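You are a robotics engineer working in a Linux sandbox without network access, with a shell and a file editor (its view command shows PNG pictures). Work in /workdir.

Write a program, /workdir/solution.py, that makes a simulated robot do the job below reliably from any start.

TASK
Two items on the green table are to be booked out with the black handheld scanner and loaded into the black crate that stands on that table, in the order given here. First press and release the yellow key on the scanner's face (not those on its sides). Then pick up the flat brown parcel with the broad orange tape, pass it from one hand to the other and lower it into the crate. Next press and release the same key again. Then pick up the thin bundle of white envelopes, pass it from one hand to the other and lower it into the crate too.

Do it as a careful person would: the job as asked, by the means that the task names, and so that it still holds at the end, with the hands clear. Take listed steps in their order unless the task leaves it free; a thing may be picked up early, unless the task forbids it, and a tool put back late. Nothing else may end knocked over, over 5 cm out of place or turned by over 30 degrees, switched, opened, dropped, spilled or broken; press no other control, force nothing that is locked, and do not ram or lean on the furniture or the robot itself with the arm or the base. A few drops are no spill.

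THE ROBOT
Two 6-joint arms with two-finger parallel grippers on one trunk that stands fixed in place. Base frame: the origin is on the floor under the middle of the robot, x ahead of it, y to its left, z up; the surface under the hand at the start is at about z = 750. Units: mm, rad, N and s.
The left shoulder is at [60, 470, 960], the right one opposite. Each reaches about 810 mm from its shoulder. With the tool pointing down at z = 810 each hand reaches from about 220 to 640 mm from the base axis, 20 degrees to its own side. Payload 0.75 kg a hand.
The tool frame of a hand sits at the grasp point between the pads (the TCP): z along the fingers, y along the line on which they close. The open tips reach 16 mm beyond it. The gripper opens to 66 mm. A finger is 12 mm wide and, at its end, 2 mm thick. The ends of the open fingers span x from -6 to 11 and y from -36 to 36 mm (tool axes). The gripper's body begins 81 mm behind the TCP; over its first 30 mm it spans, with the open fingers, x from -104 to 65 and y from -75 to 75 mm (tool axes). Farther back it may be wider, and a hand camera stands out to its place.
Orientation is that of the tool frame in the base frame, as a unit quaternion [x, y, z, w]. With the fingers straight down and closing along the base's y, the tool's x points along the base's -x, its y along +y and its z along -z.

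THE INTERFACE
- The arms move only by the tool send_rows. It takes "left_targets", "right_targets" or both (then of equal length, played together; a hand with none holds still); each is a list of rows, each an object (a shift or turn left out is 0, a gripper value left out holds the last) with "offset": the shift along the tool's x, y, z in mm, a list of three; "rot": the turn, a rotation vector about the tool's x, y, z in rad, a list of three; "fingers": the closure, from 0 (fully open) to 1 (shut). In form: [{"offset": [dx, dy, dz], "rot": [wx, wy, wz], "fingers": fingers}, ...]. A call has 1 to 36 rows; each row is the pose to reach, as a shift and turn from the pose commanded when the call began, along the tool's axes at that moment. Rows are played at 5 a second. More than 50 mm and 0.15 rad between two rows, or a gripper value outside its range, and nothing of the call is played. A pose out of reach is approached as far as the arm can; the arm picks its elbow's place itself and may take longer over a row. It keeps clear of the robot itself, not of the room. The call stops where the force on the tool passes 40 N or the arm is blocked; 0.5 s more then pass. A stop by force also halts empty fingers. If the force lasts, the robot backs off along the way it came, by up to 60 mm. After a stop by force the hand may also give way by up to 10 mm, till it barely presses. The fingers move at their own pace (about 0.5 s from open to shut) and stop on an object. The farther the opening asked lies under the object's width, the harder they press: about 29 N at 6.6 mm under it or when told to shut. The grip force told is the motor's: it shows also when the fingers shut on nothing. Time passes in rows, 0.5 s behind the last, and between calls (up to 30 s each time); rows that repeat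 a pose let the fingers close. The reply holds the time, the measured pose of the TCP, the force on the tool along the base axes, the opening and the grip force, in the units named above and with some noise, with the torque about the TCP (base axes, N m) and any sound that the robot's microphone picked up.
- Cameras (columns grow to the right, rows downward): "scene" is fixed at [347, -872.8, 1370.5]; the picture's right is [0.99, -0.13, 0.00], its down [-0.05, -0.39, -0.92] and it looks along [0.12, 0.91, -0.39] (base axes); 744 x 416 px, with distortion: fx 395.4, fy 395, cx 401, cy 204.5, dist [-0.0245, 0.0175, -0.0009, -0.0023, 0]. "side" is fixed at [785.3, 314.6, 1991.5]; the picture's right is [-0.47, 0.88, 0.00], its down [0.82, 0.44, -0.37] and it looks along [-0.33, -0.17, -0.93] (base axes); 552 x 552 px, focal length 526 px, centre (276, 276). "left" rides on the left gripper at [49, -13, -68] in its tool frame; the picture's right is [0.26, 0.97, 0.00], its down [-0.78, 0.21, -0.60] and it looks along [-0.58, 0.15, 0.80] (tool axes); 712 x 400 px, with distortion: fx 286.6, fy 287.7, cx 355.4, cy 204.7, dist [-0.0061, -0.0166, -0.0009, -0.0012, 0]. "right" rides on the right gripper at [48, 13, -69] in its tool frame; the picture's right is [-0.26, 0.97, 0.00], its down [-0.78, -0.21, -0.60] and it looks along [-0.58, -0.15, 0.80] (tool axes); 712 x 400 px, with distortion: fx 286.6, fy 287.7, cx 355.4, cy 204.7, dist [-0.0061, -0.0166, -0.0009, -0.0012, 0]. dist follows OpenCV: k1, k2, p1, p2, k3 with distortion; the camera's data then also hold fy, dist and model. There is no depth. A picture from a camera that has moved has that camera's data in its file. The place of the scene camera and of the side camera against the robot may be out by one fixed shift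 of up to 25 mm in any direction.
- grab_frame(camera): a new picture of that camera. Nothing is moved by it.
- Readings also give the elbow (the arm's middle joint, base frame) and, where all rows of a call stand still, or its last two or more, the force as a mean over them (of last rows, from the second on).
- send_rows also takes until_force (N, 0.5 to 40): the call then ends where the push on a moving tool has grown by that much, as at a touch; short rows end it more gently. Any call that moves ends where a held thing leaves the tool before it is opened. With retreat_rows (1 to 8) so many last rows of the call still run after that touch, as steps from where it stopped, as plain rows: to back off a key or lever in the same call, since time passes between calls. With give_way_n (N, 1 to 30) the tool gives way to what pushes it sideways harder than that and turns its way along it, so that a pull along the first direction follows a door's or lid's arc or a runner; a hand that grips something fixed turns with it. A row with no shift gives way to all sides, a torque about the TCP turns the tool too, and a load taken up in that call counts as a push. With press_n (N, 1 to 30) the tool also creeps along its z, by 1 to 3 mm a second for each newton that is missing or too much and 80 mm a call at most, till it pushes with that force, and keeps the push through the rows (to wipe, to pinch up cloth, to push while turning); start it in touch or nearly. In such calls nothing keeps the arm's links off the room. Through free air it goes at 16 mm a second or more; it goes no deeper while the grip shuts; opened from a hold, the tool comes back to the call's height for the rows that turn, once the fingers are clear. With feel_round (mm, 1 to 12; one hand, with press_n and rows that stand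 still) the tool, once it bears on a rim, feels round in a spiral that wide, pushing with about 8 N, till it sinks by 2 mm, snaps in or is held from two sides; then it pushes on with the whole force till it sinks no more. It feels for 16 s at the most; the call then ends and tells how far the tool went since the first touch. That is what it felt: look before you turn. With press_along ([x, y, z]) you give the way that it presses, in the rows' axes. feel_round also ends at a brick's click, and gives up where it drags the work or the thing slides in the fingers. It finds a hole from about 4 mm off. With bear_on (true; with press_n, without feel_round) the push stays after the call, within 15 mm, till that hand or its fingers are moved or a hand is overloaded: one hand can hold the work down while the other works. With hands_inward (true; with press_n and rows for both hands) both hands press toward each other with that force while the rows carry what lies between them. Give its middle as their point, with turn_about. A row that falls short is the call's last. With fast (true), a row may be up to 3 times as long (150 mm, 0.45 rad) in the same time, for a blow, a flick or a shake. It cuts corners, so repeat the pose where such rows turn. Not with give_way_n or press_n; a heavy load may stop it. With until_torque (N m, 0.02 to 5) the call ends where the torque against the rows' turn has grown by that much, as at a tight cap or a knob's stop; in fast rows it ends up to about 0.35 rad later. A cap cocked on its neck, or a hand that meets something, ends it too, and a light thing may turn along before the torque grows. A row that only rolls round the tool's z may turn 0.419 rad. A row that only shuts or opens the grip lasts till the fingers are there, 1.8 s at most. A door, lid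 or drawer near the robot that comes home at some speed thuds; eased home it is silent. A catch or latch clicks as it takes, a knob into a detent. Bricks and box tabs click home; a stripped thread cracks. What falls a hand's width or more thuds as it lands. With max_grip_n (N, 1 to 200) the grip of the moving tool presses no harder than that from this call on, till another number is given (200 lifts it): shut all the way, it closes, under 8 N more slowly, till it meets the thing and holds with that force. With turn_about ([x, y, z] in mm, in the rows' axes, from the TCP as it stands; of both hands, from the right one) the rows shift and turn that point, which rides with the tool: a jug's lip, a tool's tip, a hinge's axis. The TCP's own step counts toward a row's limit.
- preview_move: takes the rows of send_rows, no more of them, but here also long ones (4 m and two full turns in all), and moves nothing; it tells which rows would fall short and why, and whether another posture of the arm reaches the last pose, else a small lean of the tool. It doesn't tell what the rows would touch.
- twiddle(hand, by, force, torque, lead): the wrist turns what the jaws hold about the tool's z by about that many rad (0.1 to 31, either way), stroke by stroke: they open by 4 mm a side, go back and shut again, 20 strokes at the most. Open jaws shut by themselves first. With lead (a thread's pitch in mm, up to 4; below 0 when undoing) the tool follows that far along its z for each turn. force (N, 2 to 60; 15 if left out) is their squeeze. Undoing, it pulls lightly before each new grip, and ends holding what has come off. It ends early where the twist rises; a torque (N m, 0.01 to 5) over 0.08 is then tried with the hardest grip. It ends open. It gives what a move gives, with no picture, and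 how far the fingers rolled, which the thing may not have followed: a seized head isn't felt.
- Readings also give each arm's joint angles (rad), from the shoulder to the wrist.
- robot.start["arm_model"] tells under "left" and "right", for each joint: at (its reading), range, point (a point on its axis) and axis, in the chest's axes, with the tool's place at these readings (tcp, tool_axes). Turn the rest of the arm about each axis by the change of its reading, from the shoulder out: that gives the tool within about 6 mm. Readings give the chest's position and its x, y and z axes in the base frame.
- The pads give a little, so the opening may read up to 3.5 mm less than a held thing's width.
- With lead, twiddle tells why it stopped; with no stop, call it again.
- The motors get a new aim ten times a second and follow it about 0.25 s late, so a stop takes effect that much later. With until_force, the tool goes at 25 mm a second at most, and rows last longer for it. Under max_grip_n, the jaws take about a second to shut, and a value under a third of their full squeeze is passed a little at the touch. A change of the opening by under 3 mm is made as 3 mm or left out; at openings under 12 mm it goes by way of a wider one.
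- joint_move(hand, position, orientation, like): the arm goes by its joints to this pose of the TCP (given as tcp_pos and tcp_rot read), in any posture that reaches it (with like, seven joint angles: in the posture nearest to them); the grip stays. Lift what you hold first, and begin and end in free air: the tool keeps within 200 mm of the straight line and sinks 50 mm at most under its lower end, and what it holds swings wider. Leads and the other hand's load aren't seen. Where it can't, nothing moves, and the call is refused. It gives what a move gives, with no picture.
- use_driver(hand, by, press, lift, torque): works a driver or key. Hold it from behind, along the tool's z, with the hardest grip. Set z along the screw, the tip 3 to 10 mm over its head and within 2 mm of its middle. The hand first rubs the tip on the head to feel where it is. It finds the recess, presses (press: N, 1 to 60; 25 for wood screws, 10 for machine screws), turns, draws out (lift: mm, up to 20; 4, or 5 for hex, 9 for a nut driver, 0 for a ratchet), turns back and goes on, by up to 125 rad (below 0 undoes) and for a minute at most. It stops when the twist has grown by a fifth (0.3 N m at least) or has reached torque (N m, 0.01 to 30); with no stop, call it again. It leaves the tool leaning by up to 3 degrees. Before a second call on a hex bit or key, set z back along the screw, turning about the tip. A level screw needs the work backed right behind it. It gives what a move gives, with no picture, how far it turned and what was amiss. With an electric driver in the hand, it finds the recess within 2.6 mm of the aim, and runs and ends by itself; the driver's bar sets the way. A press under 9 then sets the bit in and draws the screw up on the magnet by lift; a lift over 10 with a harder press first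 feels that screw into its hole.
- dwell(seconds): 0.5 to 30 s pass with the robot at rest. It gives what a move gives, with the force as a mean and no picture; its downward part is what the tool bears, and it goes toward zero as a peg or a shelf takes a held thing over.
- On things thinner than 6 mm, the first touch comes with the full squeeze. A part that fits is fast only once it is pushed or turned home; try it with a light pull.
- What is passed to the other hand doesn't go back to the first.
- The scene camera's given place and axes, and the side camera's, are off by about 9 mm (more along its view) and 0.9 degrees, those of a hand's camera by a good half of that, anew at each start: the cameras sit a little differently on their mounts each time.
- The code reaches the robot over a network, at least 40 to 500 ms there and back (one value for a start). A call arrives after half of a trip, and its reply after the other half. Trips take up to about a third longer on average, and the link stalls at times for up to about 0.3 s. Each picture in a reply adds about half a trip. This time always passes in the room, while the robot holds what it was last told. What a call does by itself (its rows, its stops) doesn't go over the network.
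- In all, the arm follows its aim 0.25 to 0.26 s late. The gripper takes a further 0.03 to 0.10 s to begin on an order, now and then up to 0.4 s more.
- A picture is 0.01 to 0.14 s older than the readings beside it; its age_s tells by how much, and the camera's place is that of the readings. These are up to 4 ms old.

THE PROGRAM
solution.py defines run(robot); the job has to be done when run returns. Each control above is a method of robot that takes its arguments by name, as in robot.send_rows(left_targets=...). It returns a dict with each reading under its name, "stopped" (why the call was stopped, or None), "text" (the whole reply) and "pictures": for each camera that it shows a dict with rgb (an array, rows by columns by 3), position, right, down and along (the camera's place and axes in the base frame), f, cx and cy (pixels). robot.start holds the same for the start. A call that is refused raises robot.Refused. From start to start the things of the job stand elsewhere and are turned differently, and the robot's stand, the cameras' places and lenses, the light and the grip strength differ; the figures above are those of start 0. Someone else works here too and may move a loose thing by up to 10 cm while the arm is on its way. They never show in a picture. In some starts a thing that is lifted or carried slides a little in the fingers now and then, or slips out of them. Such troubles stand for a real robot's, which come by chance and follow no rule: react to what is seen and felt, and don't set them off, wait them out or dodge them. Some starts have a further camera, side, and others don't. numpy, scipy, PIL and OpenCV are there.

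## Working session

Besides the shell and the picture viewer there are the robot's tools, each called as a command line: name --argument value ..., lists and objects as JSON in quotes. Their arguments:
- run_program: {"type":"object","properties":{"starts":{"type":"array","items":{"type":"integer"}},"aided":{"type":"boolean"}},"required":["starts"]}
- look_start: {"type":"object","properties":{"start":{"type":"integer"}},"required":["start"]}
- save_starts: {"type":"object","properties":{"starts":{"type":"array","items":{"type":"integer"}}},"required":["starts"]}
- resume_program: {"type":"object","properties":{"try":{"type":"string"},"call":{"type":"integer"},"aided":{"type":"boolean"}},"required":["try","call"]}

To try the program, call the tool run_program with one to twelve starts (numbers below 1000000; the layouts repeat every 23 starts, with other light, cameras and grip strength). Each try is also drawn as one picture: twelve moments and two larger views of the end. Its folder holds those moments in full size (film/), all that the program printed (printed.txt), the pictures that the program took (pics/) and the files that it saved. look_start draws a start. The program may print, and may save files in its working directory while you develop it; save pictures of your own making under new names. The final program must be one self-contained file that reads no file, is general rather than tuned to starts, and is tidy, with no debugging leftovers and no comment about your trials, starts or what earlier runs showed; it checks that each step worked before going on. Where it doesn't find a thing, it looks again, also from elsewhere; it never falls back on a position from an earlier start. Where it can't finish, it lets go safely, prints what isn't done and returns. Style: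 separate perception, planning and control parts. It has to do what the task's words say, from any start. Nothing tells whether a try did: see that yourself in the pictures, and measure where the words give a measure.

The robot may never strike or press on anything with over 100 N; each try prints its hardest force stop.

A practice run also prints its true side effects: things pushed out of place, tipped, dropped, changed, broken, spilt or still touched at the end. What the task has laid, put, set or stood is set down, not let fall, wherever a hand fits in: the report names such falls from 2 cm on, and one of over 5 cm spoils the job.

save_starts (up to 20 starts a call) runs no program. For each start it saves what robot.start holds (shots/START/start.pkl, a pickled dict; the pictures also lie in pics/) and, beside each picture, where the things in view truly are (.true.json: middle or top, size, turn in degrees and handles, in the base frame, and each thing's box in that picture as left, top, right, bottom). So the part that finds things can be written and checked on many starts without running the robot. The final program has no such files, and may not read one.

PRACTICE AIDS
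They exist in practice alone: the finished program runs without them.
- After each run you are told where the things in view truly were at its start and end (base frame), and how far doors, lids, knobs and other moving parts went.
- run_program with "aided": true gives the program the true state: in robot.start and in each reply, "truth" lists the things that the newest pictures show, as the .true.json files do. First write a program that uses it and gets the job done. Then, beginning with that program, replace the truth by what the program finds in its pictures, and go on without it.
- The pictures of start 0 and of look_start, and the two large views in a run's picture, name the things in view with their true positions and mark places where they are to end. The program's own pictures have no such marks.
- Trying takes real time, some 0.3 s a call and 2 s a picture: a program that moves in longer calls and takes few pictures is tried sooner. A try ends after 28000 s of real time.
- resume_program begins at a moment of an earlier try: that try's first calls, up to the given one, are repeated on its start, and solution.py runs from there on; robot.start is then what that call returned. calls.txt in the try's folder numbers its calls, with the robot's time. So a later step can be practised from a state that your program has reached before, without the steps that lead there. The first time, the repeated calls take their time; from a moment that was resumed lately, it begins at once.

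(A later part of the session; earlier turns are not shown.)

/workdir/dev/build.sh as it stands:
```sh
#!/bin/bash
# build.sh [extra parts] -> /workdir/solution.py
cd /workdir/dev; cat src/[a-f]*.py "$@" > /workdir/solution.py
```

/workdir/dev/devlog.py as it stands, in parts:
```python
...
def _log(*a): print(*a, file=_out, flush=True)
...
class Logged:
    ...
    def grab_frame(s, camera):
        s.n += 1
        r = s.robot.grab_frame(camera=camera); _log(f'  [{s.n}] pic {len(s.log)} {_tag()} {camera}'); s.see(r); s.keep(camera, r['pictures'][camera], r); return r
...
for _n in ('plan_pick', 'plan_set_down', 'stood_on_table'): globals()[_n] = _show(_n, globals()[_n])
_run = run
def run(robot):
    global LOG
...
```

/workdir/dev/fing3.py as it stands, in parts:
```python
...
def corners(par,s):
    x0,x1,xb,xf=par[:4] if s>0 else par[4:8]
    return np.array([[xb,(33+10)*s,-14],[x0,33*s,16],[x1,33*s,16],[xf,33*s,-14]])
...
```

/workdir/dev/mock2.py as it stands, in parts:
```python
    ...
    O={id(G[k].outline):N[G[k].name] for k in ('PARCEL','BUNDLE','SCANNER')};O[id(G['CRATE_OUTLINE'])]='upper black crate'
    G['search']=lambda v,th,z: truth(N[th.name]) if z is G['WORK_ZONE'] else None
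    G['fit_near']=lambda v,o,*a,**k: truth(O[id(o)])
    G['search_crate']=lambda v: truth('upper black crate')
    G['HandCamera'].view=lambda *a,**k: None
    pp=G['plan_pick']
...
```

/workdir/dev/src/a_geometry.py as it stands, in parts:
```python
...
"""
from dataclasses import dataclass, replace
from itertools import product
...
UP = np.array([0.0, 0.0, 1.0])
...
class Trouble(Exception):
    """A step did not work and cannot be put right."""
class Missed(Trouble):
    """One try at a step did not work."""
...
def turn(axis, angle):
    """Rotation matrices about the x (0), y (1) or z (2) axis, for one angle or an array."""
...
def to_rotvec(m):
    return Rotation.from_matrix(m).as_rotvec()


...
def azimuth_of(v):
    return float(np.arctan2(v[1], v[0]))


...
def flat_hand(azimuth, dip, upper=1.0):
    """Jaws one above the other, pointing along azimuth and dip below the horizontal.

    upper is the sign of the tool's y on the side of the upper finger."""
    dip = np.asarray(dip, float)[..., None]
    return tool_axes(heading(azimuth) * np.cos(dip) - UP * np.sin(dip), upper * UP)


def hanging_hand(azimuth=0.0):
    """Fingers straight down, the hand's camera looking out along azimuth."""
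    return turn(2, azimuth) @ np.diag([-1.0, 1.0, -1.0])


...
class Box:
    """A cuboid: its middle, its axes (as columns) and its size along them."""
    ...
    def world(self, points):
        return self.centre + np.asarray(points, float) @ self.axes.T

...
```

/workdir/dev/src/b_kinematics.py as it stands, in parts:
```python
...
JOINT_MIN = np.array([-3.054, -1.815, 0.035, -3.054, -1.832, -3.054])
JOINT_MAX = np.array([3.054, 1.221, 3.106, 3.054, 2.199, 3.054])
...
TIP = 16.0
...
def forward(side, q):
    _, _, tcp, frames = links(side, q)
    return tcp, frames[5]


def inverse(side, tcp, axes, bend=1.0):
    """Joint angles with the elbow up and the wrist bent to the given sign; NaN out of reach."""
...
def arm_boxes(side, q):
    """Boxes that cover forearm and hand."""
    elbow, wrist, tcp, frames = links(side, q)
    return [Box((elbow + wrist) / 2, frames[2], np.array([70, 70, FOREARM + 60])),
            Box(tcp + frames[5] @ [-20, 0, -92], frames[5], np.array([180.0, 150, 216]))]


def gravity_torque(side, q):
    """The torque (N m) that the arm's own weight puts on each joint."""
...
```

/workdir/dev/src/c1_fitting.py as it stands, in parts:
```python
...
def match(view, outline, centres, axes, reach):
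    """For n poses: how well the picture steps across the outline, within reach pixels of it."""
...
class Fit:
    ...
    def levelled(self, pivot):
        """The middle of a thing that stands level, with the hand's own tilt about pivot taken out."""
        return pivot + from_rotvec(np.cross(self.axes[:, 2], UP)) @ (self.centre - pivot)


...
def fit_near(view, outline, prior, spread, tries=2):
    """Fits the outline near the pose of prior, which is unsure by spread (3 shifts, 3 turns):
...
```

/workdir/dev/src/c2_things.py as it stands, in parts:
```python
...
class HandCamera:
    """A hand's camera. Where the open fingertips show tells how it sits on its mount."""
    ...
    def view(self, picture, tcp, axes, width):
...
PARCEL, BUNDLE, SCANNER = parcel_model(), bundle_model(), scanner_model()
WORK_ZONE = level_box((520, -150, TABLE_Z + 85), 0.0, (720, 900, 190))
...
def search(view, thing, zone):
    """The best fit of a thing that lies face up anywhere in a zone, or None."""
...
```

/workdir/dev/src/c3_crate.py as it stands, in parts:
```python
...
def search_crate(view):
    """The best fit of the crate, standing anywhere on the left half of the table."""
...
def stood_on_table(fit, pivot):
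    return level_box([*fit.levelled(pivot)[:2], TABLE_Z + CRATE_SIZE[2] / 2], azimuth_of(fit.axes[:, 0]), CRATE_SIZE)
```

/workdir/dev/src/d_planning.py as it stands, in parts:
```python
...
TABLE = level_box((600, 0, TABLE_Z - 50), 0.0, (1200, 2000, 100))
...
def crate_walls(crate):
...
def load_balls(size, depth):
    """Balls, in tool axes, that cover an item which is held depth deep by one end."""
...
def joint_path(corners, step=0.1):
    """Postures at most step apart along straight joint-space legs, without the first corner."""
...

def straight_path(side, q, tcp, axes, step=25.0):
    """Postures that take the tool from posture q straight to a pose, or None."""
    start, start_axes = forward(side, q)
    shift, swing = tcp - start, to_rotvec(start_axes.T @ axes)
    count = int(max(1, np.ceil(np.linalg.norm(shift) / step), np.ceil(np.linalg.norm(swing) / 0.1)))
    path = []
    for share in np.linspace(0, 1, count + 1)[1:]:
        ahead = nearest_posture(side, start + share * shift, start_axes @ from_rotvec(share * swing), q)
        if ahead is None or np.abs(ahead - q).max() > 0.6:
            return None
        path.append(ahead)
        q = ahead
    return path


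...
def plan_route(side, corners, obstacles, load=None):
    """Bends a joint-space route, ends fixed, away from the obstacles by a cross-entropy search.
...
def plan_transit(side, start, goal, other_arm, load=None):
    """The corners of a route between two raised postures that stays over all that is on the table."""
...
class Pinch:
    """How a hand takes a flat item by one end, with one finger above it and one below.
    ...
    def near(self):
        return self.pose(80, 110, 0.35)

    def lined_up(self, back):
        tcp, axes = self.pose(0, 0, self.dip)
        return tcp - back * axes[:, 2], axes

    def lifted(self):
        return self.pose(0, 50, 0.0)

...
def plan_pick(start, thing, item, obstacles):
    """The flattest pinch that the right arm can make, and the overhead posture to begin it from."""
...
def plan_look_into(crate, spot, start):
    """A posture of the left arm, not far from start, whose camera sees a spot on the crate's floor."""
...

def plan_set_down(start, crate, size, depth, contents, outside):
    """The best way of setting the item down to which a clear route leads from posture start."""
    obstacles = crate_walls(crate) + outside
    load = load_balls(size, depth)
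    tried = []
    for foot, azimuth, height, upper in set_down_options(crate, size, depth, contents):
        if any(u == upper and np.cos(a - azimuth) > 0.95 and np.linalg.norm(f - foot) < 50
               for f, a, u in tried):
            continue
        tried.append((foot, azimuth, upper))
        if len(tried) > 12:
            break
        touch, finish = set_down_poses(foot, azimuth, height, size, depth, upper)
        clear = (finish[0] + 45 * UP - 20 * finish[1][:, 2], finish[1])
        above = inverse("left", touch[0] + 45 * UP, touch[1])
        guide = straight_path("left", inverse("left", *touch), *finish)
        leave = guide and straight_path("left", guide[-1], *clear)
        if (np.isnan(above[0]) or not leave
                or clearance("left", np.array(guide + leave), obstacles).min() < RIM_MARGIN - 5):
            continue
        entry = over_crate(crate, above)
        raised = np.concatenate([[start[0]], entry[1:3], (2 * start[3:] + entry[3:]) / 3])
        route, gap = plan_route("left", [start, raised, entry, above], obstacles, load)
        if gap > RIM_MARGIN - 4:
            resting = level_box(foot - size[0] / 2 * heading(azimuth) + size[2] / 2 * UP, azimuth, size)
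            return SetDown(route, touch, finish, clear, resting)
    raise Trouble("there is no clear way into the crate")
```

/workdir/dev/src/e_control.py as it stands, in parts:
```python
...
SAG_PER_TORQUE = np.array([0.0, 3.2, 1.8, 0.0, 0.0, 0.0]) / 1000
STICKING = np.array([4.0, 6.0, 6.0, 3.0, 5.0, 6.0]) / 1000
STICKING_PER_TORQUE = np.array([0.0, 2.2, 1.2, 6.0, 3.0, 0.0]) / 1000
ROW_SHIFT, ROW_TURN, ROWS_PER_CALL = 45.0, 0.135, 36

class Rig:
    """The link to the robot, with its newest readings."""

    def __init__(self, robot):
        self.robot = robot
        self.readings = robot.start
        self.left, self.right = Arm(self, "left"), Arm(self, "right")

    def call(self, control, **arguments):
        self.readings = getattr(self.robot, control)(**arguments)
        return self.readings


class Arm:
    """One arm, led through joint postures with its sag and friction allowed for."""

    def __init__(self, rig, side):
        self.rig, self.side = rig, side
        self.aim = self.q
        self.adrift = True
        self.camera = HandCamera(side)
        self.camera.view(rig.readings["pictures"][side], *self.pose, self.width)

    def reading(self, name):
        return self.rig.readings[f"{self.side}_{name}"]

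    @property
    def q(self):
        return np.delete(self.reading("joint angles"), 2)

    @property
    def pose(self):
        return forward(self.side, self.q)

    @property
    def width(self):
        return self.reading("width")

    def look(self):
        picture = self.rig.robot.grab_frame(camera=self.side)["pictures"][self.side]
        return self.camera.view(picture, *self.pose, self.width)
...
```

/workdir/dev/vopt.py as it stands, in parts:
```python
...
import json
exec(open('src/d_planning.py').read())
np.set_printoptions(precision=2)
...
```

```bash
cd /workdir/dev; cat > fitstat.py <<'E'
import sys,re,glob,collections,numpy as np,os
S=collections.defaultdict(list)
for g in sys.argv[1:]:
  for d in sorted(glob.glob('/workdir/runs/'+g)):
    f=d+'/log.txt' if os.path.exists(d+'/log.txt') else d+'/printed.txt'
    tag=None;n=0
    for l in open(f,errors='ignore'):
        m=re.match(r'\s+\[\d+\] pic \d+ (\S+) (\w+)',l)
        if m:
            if m[1]!=tag: n=0
            tag=m[1];cam=m[2]
        m=re.match(r'\s+FIT (\w+) (\w+)\s+sup (\S+) seen (\S+)',l)
        if m:
            n+=1;dd=re.search(r' d \[([^\]]*)\]',l)
            S[(tag,n,m[1],m[2],cam[0])].append((float(m[3]),float(m[4]),np.linalg.norm(np.array(dd[1].split(),float)) if dd else 0,d.split('/')[-1]))
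for k,v in S.items():
    a=np.array([x[:3] for x in v])
    print(' '.join(map(str,k)).ljust(36),'n',len(v),'sup min %.2f p10 %.2f med %.2f'%(a[:,0].min(),np.percentile(a[:,0],10),np.median(a[:,0])),'seen min %.2f'%a[:,1].min(),'d max %.0f'%a[:,2].max(),v[a[:,0].argmin()][3])
E
python fitstat.py '016_*'
```

```text
find_crate 1 search_crate upper l    n 8 sup min 0.75 p10 0.76 med 0.82 seen min 0.72 d max 0 016_start3
find.s 1 search front r              n 16 sup min 0.99 p10 0.99 med 1.00 seen min 0.85 d max 0 016_start0
press_key 1 fit_near front r         n 16 sup min 1.00 p10 1.00 med 1.00 seen min 0.88 d max 16 016_start0
press_key 2 fit_near front r         n 16 sup min 1.00 p10 1.00 med 1.00 seen min 0.74 d max 6 016_start0
press_key 3 fit_near front r         n 16 sup min 1.00 p10 1.00 med 1.00 seen min 0.63 d max 2 016_start0
find.p 1 search orange r             n 8 sup min 0.84 p10 0.85 med 0.91 seen min 0.77 d max 0 016_start0
pick_up.p 1 fit_near orange r        n 8 sup min 0.67 p10 0.68 med 0.73 seen min 0.79 d max 44 016_start3
pick_up.p 2 fit_near orange r        n 8 sup min 0.58 p10 0.59 med 0.69 seen min 0.61 d max 10 016_start2
hand_over.p 1 fit_near orange l      n 8 sup min 0.71 p10 0.72 med 0.79 seen min 0.85 d max 45 016_start2
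hand_over.p 2 fit_near orange l      n 8 sup min 0.63 p10 0.63 med 0.68 seen min 0.83 d max 12 016_start0
hand_over.p 3 fit_near orange l      n 8 sup min 0.58 p10 0.61 med 0.70 seen min 0.70 d max 10 016_start3
set_down.p 1 search orange l         n 8 sup min 0.77 p10 0.85 med 0.92 seen min 0.96 d max 0 016_start5
find.e 1 search bundle r             n 8 sup min 0.87 p10 0.88 med 0.90 seen min 0.82 d max 0 016_start1
pick_up.e 1 fit_near bundle r        n 8 sup min 0.88 p10 0.92 med 0.95 seen min 0.42 d max 43 016_start3
pick_up.e 2 fit_near bundle r        n 8 sup min 0.72 p10 0.73 med 0.79 seen min 0.54 d max 10 016_start7
hand_over.e 1 fit_near bundle l      n 8 sup min 0.60 p10 0.65 med 0.70 seen min 0.86 d max 51 016_start3
hand_over.e 2 fit_near bundle l      n 8 sup min 0.65 p10 0.65 med 0.67 seen min 0.71 d max 14 016_start0
hand_over.e 3 fit_near bundle l      n 8 sup min 0.32 p10 0.43 med 0.54 seen min 0.62 d max 10 016_start3
set_down.e 1 search bundle l         n 8 sup min 0.72 p10 0.81 med 0.97 seen min 0.80 d max 0 016_start0
```

```bash
cd /workdir/dev; cp -r src src_016; python - <<'E'
s=open('src/e_control.py').read()
a=s.index('class Rig:'); 
s=s[:a]+'''class Rig:
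    """The link to the robot, with its newest readings and the number of clicks heard so far."""

    def __init__(self, robot):
        self.robot = robot
        self.readings = robot.start
        self.clicks = 0
        self.left, self.right = Arm(self, "left"), Arm(self, "right")

    def ask(self, control, **arguments):
        try:
            reply = getattr(self.robot, control)(**arguments)
        except self.robot.Refused as refusal:
            raise Missed(f"{control} was refused: {refusal}") from refusal
        self.clicks += (reply.get("heard") or "").count("click")
        return reply

    def move(self, control, **arguments):
        """Returns why the move was stopped, or None."""
        self.readings = self.ask(control, **arguments)
        return self.readings["stopped"]


class Arm:
    """One arm, led through joint postures with its sag and friction allowed for."""

    def __init__(self, rig, side):
        self.rig, self.side = rig, side
        self.aim = self.q
        self.adrift = True
        self.trail = []
        self.camera = HandCamera(side)
        self.camera.view(rig.readings["pictures"][side], *self.pose, self.width)

    def reading(self, name):
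        return self.rig.readings[f"{self.side}_{name}"]

    @property
    def q(self):
        return np.delete(self.reading("joint angles"), 2)

    @property
    def pose(self):
        return forward(self.side, self.q)

    @property
    def width(self):
        return self.reading("width")

    def holds(self, thing):
        return -6 < self.width - thing.size[2] < 15

    def look(self):
        picture = self.rig.ask("grab_frame", camera=self.side)["pictures"][self.side]
        return self.camera.view(picture, *self.pose, self.width)

    def aims(self, path):
        """The aims under which the joints pass through the postures of path."""
        before, lag, aims = self.q, self.q - self.aim, []
        for q in path:
            torque = gravity_torque(self.side, q)
            sticking = STICKING + STICKING_PER_TORQUE * np.abs(torque)
            lag = np.where(np.abs(q - before) > 7e-4,
                           SAG_PER_TORQUE * torque - np.sign(q - before) * sticking, lag)
            aims.append(np.clip(q - lag, JOINT_MIN + 0.01, JOINT_MAX - 0.01))
            before = q
        return aims

    def swing(self, q):
        """Goes to a posture by the joints, through free air."""
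        aim, = self.aims([q])
        tcp, axes = forward(self.side, aim)
        stopped = self.rig.move("joint_move", hand=self.side, position=tcp.tolist(),
                                orientation=Rotation.from_matrix(axes).as_quat().tolist(),
                                like=np.insert(aim, 2, 0.0).tolist())
        self.aim, self.adrift = (self.q, True) if stopped else (aim, False)
        self.expect_free(stopped)

    def play(self, aims, fingers=None, **guards):
        """Sends aims as rows. Returns why they were stopped, or None."""
        dense = [self.aim]
        for aim in aims:
            (a, a_axes), (b, b_axes) = forward(self.side, dense[-1]), forward(self.side, aim)
            count = 1 + int(max(np.linalg.norm(b - a) / ROW_SHIFT,
                                np.linalg.norm(to_rotvec(a_axes.T @ b_axes)) / ROW_TURN))
            dense += list(np.linspace(dense[-1], aim, count + 1)[1:])
        for first in range(1, len(dense), ROWS_PER_CALL):
            part = np.array(dense[first - 1:first + ROWS_PER_CALL])
            tcp, axes = forward(self.side, part)
            rows = [{"offset": ((p - tcp[0]) @ axes[0]).tolist(), "rot": to_rotvec(axes[0].T @ r).tolist()}
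                    for p, r in zip(tcp[1:], axes[1:])]
            if fingers is not None:
                rows[0]["fingers"] = fingers
            stopped = self.rig.move("send_rows", **{f"{self.side}_targets": rows}, **guards)
            if stopped:
                self.aim = self.up_to_here([part[0]] + joint_path(part, 0.003))[-1] if guards else self.q
                self.adrift = True
                return stopped
            self.aim = part[-1]
        return None

    def up_to_here(self, path):
        """The part of a path that ends nearest to where the tool is."""
        gaps = np.linalg.norm(forward(self.side, np.array(path))[0] - self.pose[0], axis=-1)
        return path[:gaps.argmin() + 1]

    def follow(self, path, **options):
        """Passes through the postures of path. Returns why it was stopped, or None."""
        stopped = self.play(self.aims(path), **options)
        self.trail += self.up_to_here(path) if stopped else path
        return stopped

    def travel(self, corners):
        """Goes through the corners of a route. Rows cannot tell a straight wrist which way to bend,
        so that stretch is crossed by the joints."""
        path = joint_path([self.q, *corners[1:]], 0.08)
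        if self.adrift:
            self.swing(path[0])
        if self.q[4] * path[-1][4] < 0:
            bend = np.sign(self.q[4])
            before = [q for q in path if bend * q[4] > 0.3]
            path = [q for q in path if bend * q[4] < -0.3] or path[-1:]
            self.expect_free(self.follow(before))
            self.swing(path.pop(0))
        self.expect_free(self.follow(path))

    def transit(self, goal, load=None):
        """Goes from one raised posture to another."""
        other = self.rig.left if self is self.rig.right else self.rig.right
        self.travel(plan_transit(self.side, self.q, goal, arm_boxes(other.side, other.q), load))

    def expect_free(self, stopped):
        if stopped:
            raise Missed(f"the {self.side} arm was stopped: {stopped}")

    def path_to(self, pose, step):
        path = straight_path(self.side, self.q, *pose, step)
        if path is None:
            raise Missed(f"the {self.side} hand cannot reach {np.round(pose[0])}")
        return path

    def go(self, pose, step=30.0, **options):
        """Takes the tool straight to a pose, through free air."""
        self.expect_free(self.follow(self.path_to(pose, step), **options))

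    def feel(self, pose, force):
        """Takes the tool slowly toward a pose, till it is pushed back with that force."""
        self.follow(self.path_to(pose, 4.0), until_force=force)

    def press_for_click(self, pose):
        """Steps toward a pose till something clicks or the tool is held back. Tells if it clicked."""
        clicks, path = self.rig.clicks, self.path_to(pose, 2.5)
        for q, aim in zip(path, self.aims(path)):
            stopped = self.play([aim])
            if stopped or self.rig.clicks > clicks or self.pose[0][2] - forward(self.side, q)[0][2] > 10:
                break
        return self.rig.clicks > clicks

    def set_fingers(self, closure):
        self.rig.move("send_rows", **{f"{self.side}_targets": [{"fingers": closure}] * 2})

    @contextmanager
    def sortie(self):
        """If something goes wrong on a sortie, the arm comes back the way it went."""
        self.trail = [self.q]
        try:
            yield
        except Trouble:
            self.follow(thinned(self.side, self.trail[::-1]))
            raise


'''
open('src/e_control.py','w').write(s)

s=open('src/a_geometry.py').read()
s=s.replace("from dataclasses import","from contextlib import contextmanager\nfrom dataclasses import")
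open('src/a_geometry.py','w').write(s)

s=open('src/d_planning.py').read()
s=s.replace('''def straight_path(side''','''def thinned(side, path):
    """The same path with its postures at least 12 mm apart."""
    kept = path[:1]
    for q in path[1:-1]:
        if np.linalg.norm(forward(side, q)[0] - forward(side, kept[-1])[0]) > 12:
            kept.append(q)
    return kept + path[-1:]


def straight_path(side''',1)
s=s.replace("def plan_set_down(start, crate, size, depth, contents, outside):","def plan_set_down(start, crate, size, depth, contents):").replace("obstacles = crate_walls(crate) + outside","obstacles = crate_walls(crate)")
open('src/d_planning.py','w').write(s)
E
cat > src/f_task.py <<'E'
# ======================================================================================
# The job
# ======================================================================================

ATTEMPTS = 4
HANDOVER = np.array([340.0, 0.0, 1230.0])
PARKED = np.array([0.15, -0.35, 1.0, 0.3, 1.6, 0.5])
FINGERTIPS = np.array([3.5, 0.0, TIP])
LOOKOUTS = [((300, -170, 1160), 0.0), ((250, -340, 1160), 0.0), ((230, -90, 1150), 0.3), ((420, -300, 1160), 0.0)]
CRATE_LOOKOUTS = np.array([[0.61, -0.05, 1.19, -0.11, 1.1, -1.66], [1.01, -0.23, 1.01, 0.08, 1.65, -0.48]])


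def attempt(step, *arguments):
    """Does a step, anew where it was missed."""
    for _ in range(ATTEMPTS - 1):
        try:
            return step(*arguments)
        except Missed as miss:
            print(f"Trying again, as {miss}.")
    return step(*arguments)


class Job:
    def __init__(self, robot):
        self.rig = Rig(robot)
        self.left, self.right = self.rig.left, self.rig.right
        self.crate = self.scanner = None
        self.contents = []

    def find(self, thing):
        for place, azimuth in LOOKOUTS:
            self.right.transit(inverse("right", np.array(place, float), hanging_hand(azimuth)))
            fit = search(self.right.look(), thing, WORK_ZONE)
            if fit and fit.support > 0.72 and fit.seen > 0.7:
                return fit
        raise Trouble(f"{thing.name} cannot be found")

    def track(self, arm, thing, prior, shift, tilt, least):
        fit = fit_near(arm.look(), thing.outline, prior, [shift] * 3 + [tilt] * 3, tries=3)
        if fit.support < least or fit.seen < 0.35:
            raise Missed(f"the {arm.side} camera does not show {thing.name} where expected")
        return fit

    def find_crate(self):
        for q in CRATE_LOOKOUTS:
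            self.right.transit(q)
            fit = search_crate(self.right.look())
            if fit.support > 0.55:
                return stood_on_table(fit, self.right.pose[0])
        raise Missed("the crate cannot be found")

    def press_key(self):
        arm = self.right
        scanner = self.find(SCANNER)
        lookout = arm.pose
        axes = hanging_hand((azimuth_of(scanner.axes[:, 0]) % np.pi) - np.pi / 2)

        def over_key(high, back=0.0):
            key = scanner.levelled(arm.pose[0] + arm.pose[1] @ FINGERTIPS)
            return key - axes @ (FINGERTIPS + [-back, 0, high]), axes

        with arm.sortie():
            arm.go(over_key(150, 30))
            scanner = self.track(arm, SCANNER, scanner, 14, 0.05, 0.8)
            arm.go(over_key(70, 20), fingers=1)
            scanner = self.track(arm, SCANNER, scanner, 7, 0.04, 0.8)
            arm.go(over_key(32), step=10)
            scanner = self.track(arm, SCANNER, scanner, 3, 0.03, 0.8)
            arm.go(over_key(9), step=4)
            if not arm.press_for_click(over_key(-25)):
                raise Missed("the key did not click")
        arm.go(over_key(60), step=20)
        self.scanner = Box(scanner.centre + scanner.axes @ [59, 0, -10.5], scanner.axes, SCANNER.size)
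        arm.go(lookout, step=40, fingers=0)

    def pick_up(self, thing):
        arm = self.right
        arm.set_fingers(0)
        item = self.find(thing)
        pinch, overhead = plan_pick(arm.q, thing, item, [TABLE, self.scanner] + crate_walls(self.crate))
        arm.transit(overhead)
        with arm.sortie():
            arm.go(pinch.near())
            pinch.item = self.track(arm, thing, pinch.item, 16, 0.06, 0.5)
            self.close_on(arm, pinch, 0.4)
        arm.follow(arm.path_to(pinch.lifted(), 12))
        arm.look()
        arm.follow(arm.path_to(pinch.carried(), 30))
        if not arm.holds(thing):
            arm.go(pinch.carried())
        self.expect_held(arm, thing)

    def close_on(self, arm, pinch, least):
        arm.go(pinch.lined_up(65), step=20)
        pinch.item = self.track(arm, pinch.thing, pinch.item, 4, 0.02, least)
        arm.go(pinch.lined_up(0), step=12)
        arm.set_fingers(1)
        if not arm.holds(pinch.thing):
            arm.set_fingers(0)
            raise Missed(f"the {arm.side} hand did not catch hold of {pinch.thing.name}")

    def expect_held(self, arm, thing):
        if not arm.holds(thing):
            raise Missed(f"the {arm.side} hand has lost {thing.name}")

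    def hand_over(self, thing):
        giver, taker = self.right, self.left
        reach = thing.size[0] / 2 - thing.depth
        offer = inverse("right", HANDOVER - [0, reach, 0], flat_hand(np.pi / 2, 0.0))
        giver.transit(offer, load_balls(thing.size, thing.depth))
        giver.look()
        self.expect_held(giver, thing)
        tcp, axes = giver.pose
        item = Box(tcp + reach * axes[:, 2], axes[:, [2, 0, 1]], thing.size)
        pinch = Pinch(thing, item, -np.pi / 2, -1.0)
        taker.transit(inverse("left", *pinch.pose(100, 110, 0.35)))
        with taker.sortie():
            pinch.item = self.track(taker, thing, pinch.item, 20, 0.09, 0.45)
            taker.go(pinch.pose(80, 55, 0.15))
            pinch.item = self.track(taker, thing, pinch.item, 6, 0.03, 0.45)
            self.close_on(taker, pinch, 0.2)
        giver.set_fingers(0)
        tcp, axes = giver.pose
        giver.go((tcp - 60 * axes[:, 2], axes), step=15)
        giver.go((tcp - 120 * axes[:, 2] + 70 * UP, flat_hand(np.pi / 2, 0.25)))
        giver.look()

    def pass_to_left(self, thing):
        if not self.right.holds(thing):
            self.pick_up(thing)
        self.hand_over(thing)

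    def recheck_crate(self):
        crate = self.find_crate()
        swing = (crate.yaw - self.crate.yaw + np.pi / 2) % np.pi - np.pi / 2
        if np.linalg.norm(crate.centre - self.crate.centre) > 18 or abs(swing) > 0.06:
            carried = turn(2, swing)
            self.contents = [Box(crate.centre + carried @ (item.centre - self.crate.centre), carried @ item.axes,
                                 item.size) for item in self.contents]
            self.crate = crate
            raise Missed("the crate has been moved")

    def set_down(self, thing):
        arm = self.left
        plan = plan_set_down(arm.q, self.crate, thing.size, thing.depth, self.contents)
        arm.travel(plan.route[:3])
        self.recheck_crate()
        self.expect_held(arm, thing)
        tcp, axes = plan.touch
        with arm.sortie():
            arm.travel(plan.route[2:])
            arm.look()
            arm.go((tcp + 25 * UP, axes), step=8)
            arm.feel((tcp - 25 * UP, axes), 9)
            arm.look()
            arm.set_fingers(0)
            arm.go(plan.finish, step=10)
            arm.go(plan.clear, step=10)
        arm.travel(plan_route("left", [arm.q, plan.route[3], plan.route[2]], crate_walls(self.crate))[0])
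        return plan.resting

    def seen_in_crate(self, thing, spot):
        arm = self.left
        floor = Box(self.crate.centre - 120 * UP, self.crate.axes, self.crate.size * [1.2, 1.2, 0.3])
        for place in (spot, self.crate.world([110, 0, -140]), self.crate.world([-110, 0, -140])):
            arm.transit(plan_look_into(self.crate, place, arm.q))
            fit = search(arm.look(), thing, floor)
            if fit and fit.support > 0.65:
                return Box(fit.centre, fit.axes, thing.size)
        return None

    def put_in_crate(self, thing):
        if self.left.holds(thing):
            resting = self.set_down(thing)
            seen = self.seen_in_crate(thing, resting.centre)
            if not seen:
                print(f"Let go of {thing.name} on the crate's floor, but cannot make that out there.")
            elif np.linalg.norm(seen.centre - resting.centre) > 60:
                resting = seen
        else:
            self.left.set_fingers(0)
            resting = self.seen_in_crate(thing, self.crate.centre - 140 * UP)
            if not resting:
                raise Trouble(f"{thing.name} fell")
        self.contents.append(resting)
        self.left.transit(PARKED)

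    def do(self):
        self.left.transit(PARKED)
        self.crate = attempt(self.find_crate)
        for thing in (PARCEL, BUNDLE):
            attempt(self.press_key)
            attempt(self.pass_to_left, thing)
            attempt(self.put_in_crate, thing)


def run(robot):
    try:
        Job(robot).do()
    except Trouble as trouble:
        for c in ("scene", "side", "left", "right"):
            if c in robot.start["pictures"]:
                robot.grab_frame(camera=c)
        print("Not done:", trouble)
E
python - <<'E'
s=open('/workdir/dev/devlog.py').read()
s=s.replace("_run = run\n","_print = print\ndef print(*a): _log('PRINT', *a); _print(f'[{LOG.n}]', str(' '.join(map(str, a)))[:230])\n_run = run\n")
open('/workdir/dev/devlog.py','w').write(s)
E
sed -n 1,200p mock.py | head -70
```

```text
"""Kinematic stand-in: checks reachability and row limits offline."""
import sys,runpy,pickle,json,glob,numpy as np
sys.path.insert(0,'/workdir/dev')
from kin import *
class Refused(Exception): pass
class Mock:
    Refused=Refused
    def __init__(s,i):
        s.start=pickle.load(open(f'/workdir/shots/{i}/start.pkl','rb'));th={}
        for f in glob.glob(f'/workdir/shots/{i}/pics/*.true.json'):
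            for t in json.load(open(f))['things']: th[t['name']]=t
        s.th=th;s.start['truth']=list(th.values());s.q={h:six(s.start[h+'_joint angles']) for h in SH};s.t=0;s.w={h:66 for h in SH};s.held=None
        G=s.G={};exec(''.join(open(f'/workdir/dev/src/{n}.py').read() for n in ('a_geometry','b_kinematics','c1_fitting','c2_things','d_planning')),G);lb=G['level_box'];c=th['upper black crate']
        o=np.array(th['front scan key']['centre'])-[460,-139,770];s.worst={}
        s.obst={'crate':G['crate_walls'](lb(c['centre'],np.radians(c['yaw']),c['size'])),'big':[lb(o+[658,-388,988],-1.152,[200,190,120]),lb(o+[646,-374,839],-1.047,[150,168,178])],
          'tall':[lb(o+[842,-93,860],0,[130,130,222])],'scanner':[lb(o+[460,-80,760],0,[80,160,21])],'table':[lb([700,0,700],0,[1000,1500,100])],'upright':[lb(o+[380,-350,812],0,[85,85,125])],'heldp':[lb(o+[670,-150,795],0,[147,145,91])]}
    def reply(s):
        r={'clock':s.t,'stopped':None,'text':'','pictures':{},'truth':list(s.th.values())}
        for h in SH:
            p,R=fk(h,s.q[h]);r[h+'_tcp_pos']=p.round(1).tolist();r[h+'_tcp_rot']=Rot.from_matrix(R).as_quat().tolist();r[h+'_joint angles']=seven(s.q[h]);r[h+'_wrist_force']=[0,0,0];r[h+'_width']=s.w[h];r[h+'_gripper_force']=0
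        if s.held:
            h,n,o=s.held;p,R=fk(h,s.q[h]);s.th[n]=dict(s.th[n]);c=s.th[n]['centre']=(p+R@o).round().tolist();hh=s.th[n]['size'][2]/2;s.th[n]['foot_top_z']=[c[2]-hh,c[2]+hh];r['truth']=list(s.th.values())
        return r
    def grab_frame(s,camera): return {'pictures':{camera:s.start['pictures'][camera]},'stopped':None,'truth':list(s.th.values())}
    def dwell(s,seconds): return s.reply()
    def goto(s,h,p,R,like):
        qs=ik(h,p,R)
        if not qs: raise RuntimeError(f'unreachable {p}')
        q=min(qs,key=lambda x:np.abs(x-like).sum())
        G=s.G;qq=np.linspace(s.q[h],q,12 if np.abs(q-s.q[h]).max()>.2 else 2);load=None
        if s.held and s.held[0]==h: load=G['load_balls'](s.th[s.held[1]]['size'],28)
        for n,bs in s.obst.items():
            g=G['clearance'](h,qq,bs,load if n in ('crate','big','scanner') else None).min()
            if n!='heldp' and (n not in ('scanner','table') or R[2,2]>-.98) and g<13 and g<s.worst.get((h,n),99)-4: s.worst[h,n]=g;print('\n  CLOSE',h,n,round(g),p.round(),end='')
        s.q[h]=q
    def joint_move(s,hand,position,orientation,like):
        s.goto(hand,np.array(position),Rot.from_quat(orientation).as_matrix(),six(like));s.t+=1.5;return s.reply()
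    def send_rows(s,left_targets=None,right_targets=None,**kw):
        for h,rows in (('left',left_targets),('right',right_targets)):
            if not rows: continue
            assert len(rows)<=36,len(rows)
            p0,R0=fk(h,s.q[h])
            for r in rows:
                q0=s.q[h];s.goto(h,p0+R0@r.get('offset',[0,0,0]),R0@Rot.from_rotvec(r.get('rot',[0,0,0])).as_matrix(),q0)
                if np.abs(s.q[h]-q0).max()>0.35: print('JUMP',q0.round(2),s.q[h].round(2))
                if 'fingers' in r:
                    s.w[h]=66*(1-r['fingers']);p,R=fk(h,s.q[h])
                    if r['fingers']==1:
                        for n in ('orange-taped parcel','bundle of envelopes'):
                            if np.linalg.norm(p-s.th[n]['centre'])<110: s.held=(h,n,R.T@(s.th[n]['centre']-p));s.w[h]=s.th[n]['size'][2]
                    elif s.held and s.held[0]==h: s.held=None
            s.t+=0.5+0.2*len(rows)
        return s.reply()
if __name__=='__main__':
    import os;os.chdir('/tmp')
    for i in sys.argv[1:]: runpy.run_path('/workdir/solution.py')['run'](Mock(int(i)))
```

```bash
cd /workdir/dev; python - <<'E'
s=open('mock.py').read()
s=s.replace("        if s.held:\n            h,n,o=s.held","        if np.linalg.norm(np.array(r['right_tcp_pos'])-s.th['front scan key']['centre'])<16: r['heard']='click'\n        if s.held:\n            h,n,o=s.held")
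open('mock.py','w').write(s)
s=open('mock2.py').read()
s=s.replace("if z is G['WORK_ZONE'] else None","").replace("G['HandCamera']","G['HandCamera']")
open('mock2.py','w').write(s)
E
timeout 550 python mock2.py 0 1 2 5 9 12 2>&1 | cut -c1-200 | tail -30; ./build.sh devlog.py
```

```text
start 0 dip 0 1.0 -10 dip 10 -1.0 110 t 179 cpu 3
start 1 dip 0 1.0 -10 dip 10 -1.0 110 t 189 cpu 3
start 2 dip 0 1.0 -70 dip 10 -1.0 110 t 178 cpu 2
start 5 dip 0 1.0 -70
  CLOSE left crate 12 [602. 134. 889.] dip 10 -1.0 110 t 185 cpu 3
start 9 dip 0 1.0 -10 dip 10 -1.0 110 t 178 cpu 3
start 12 dip 0 1.0 -70 dip 10 -1.0 110 t 183 cpu 3
```

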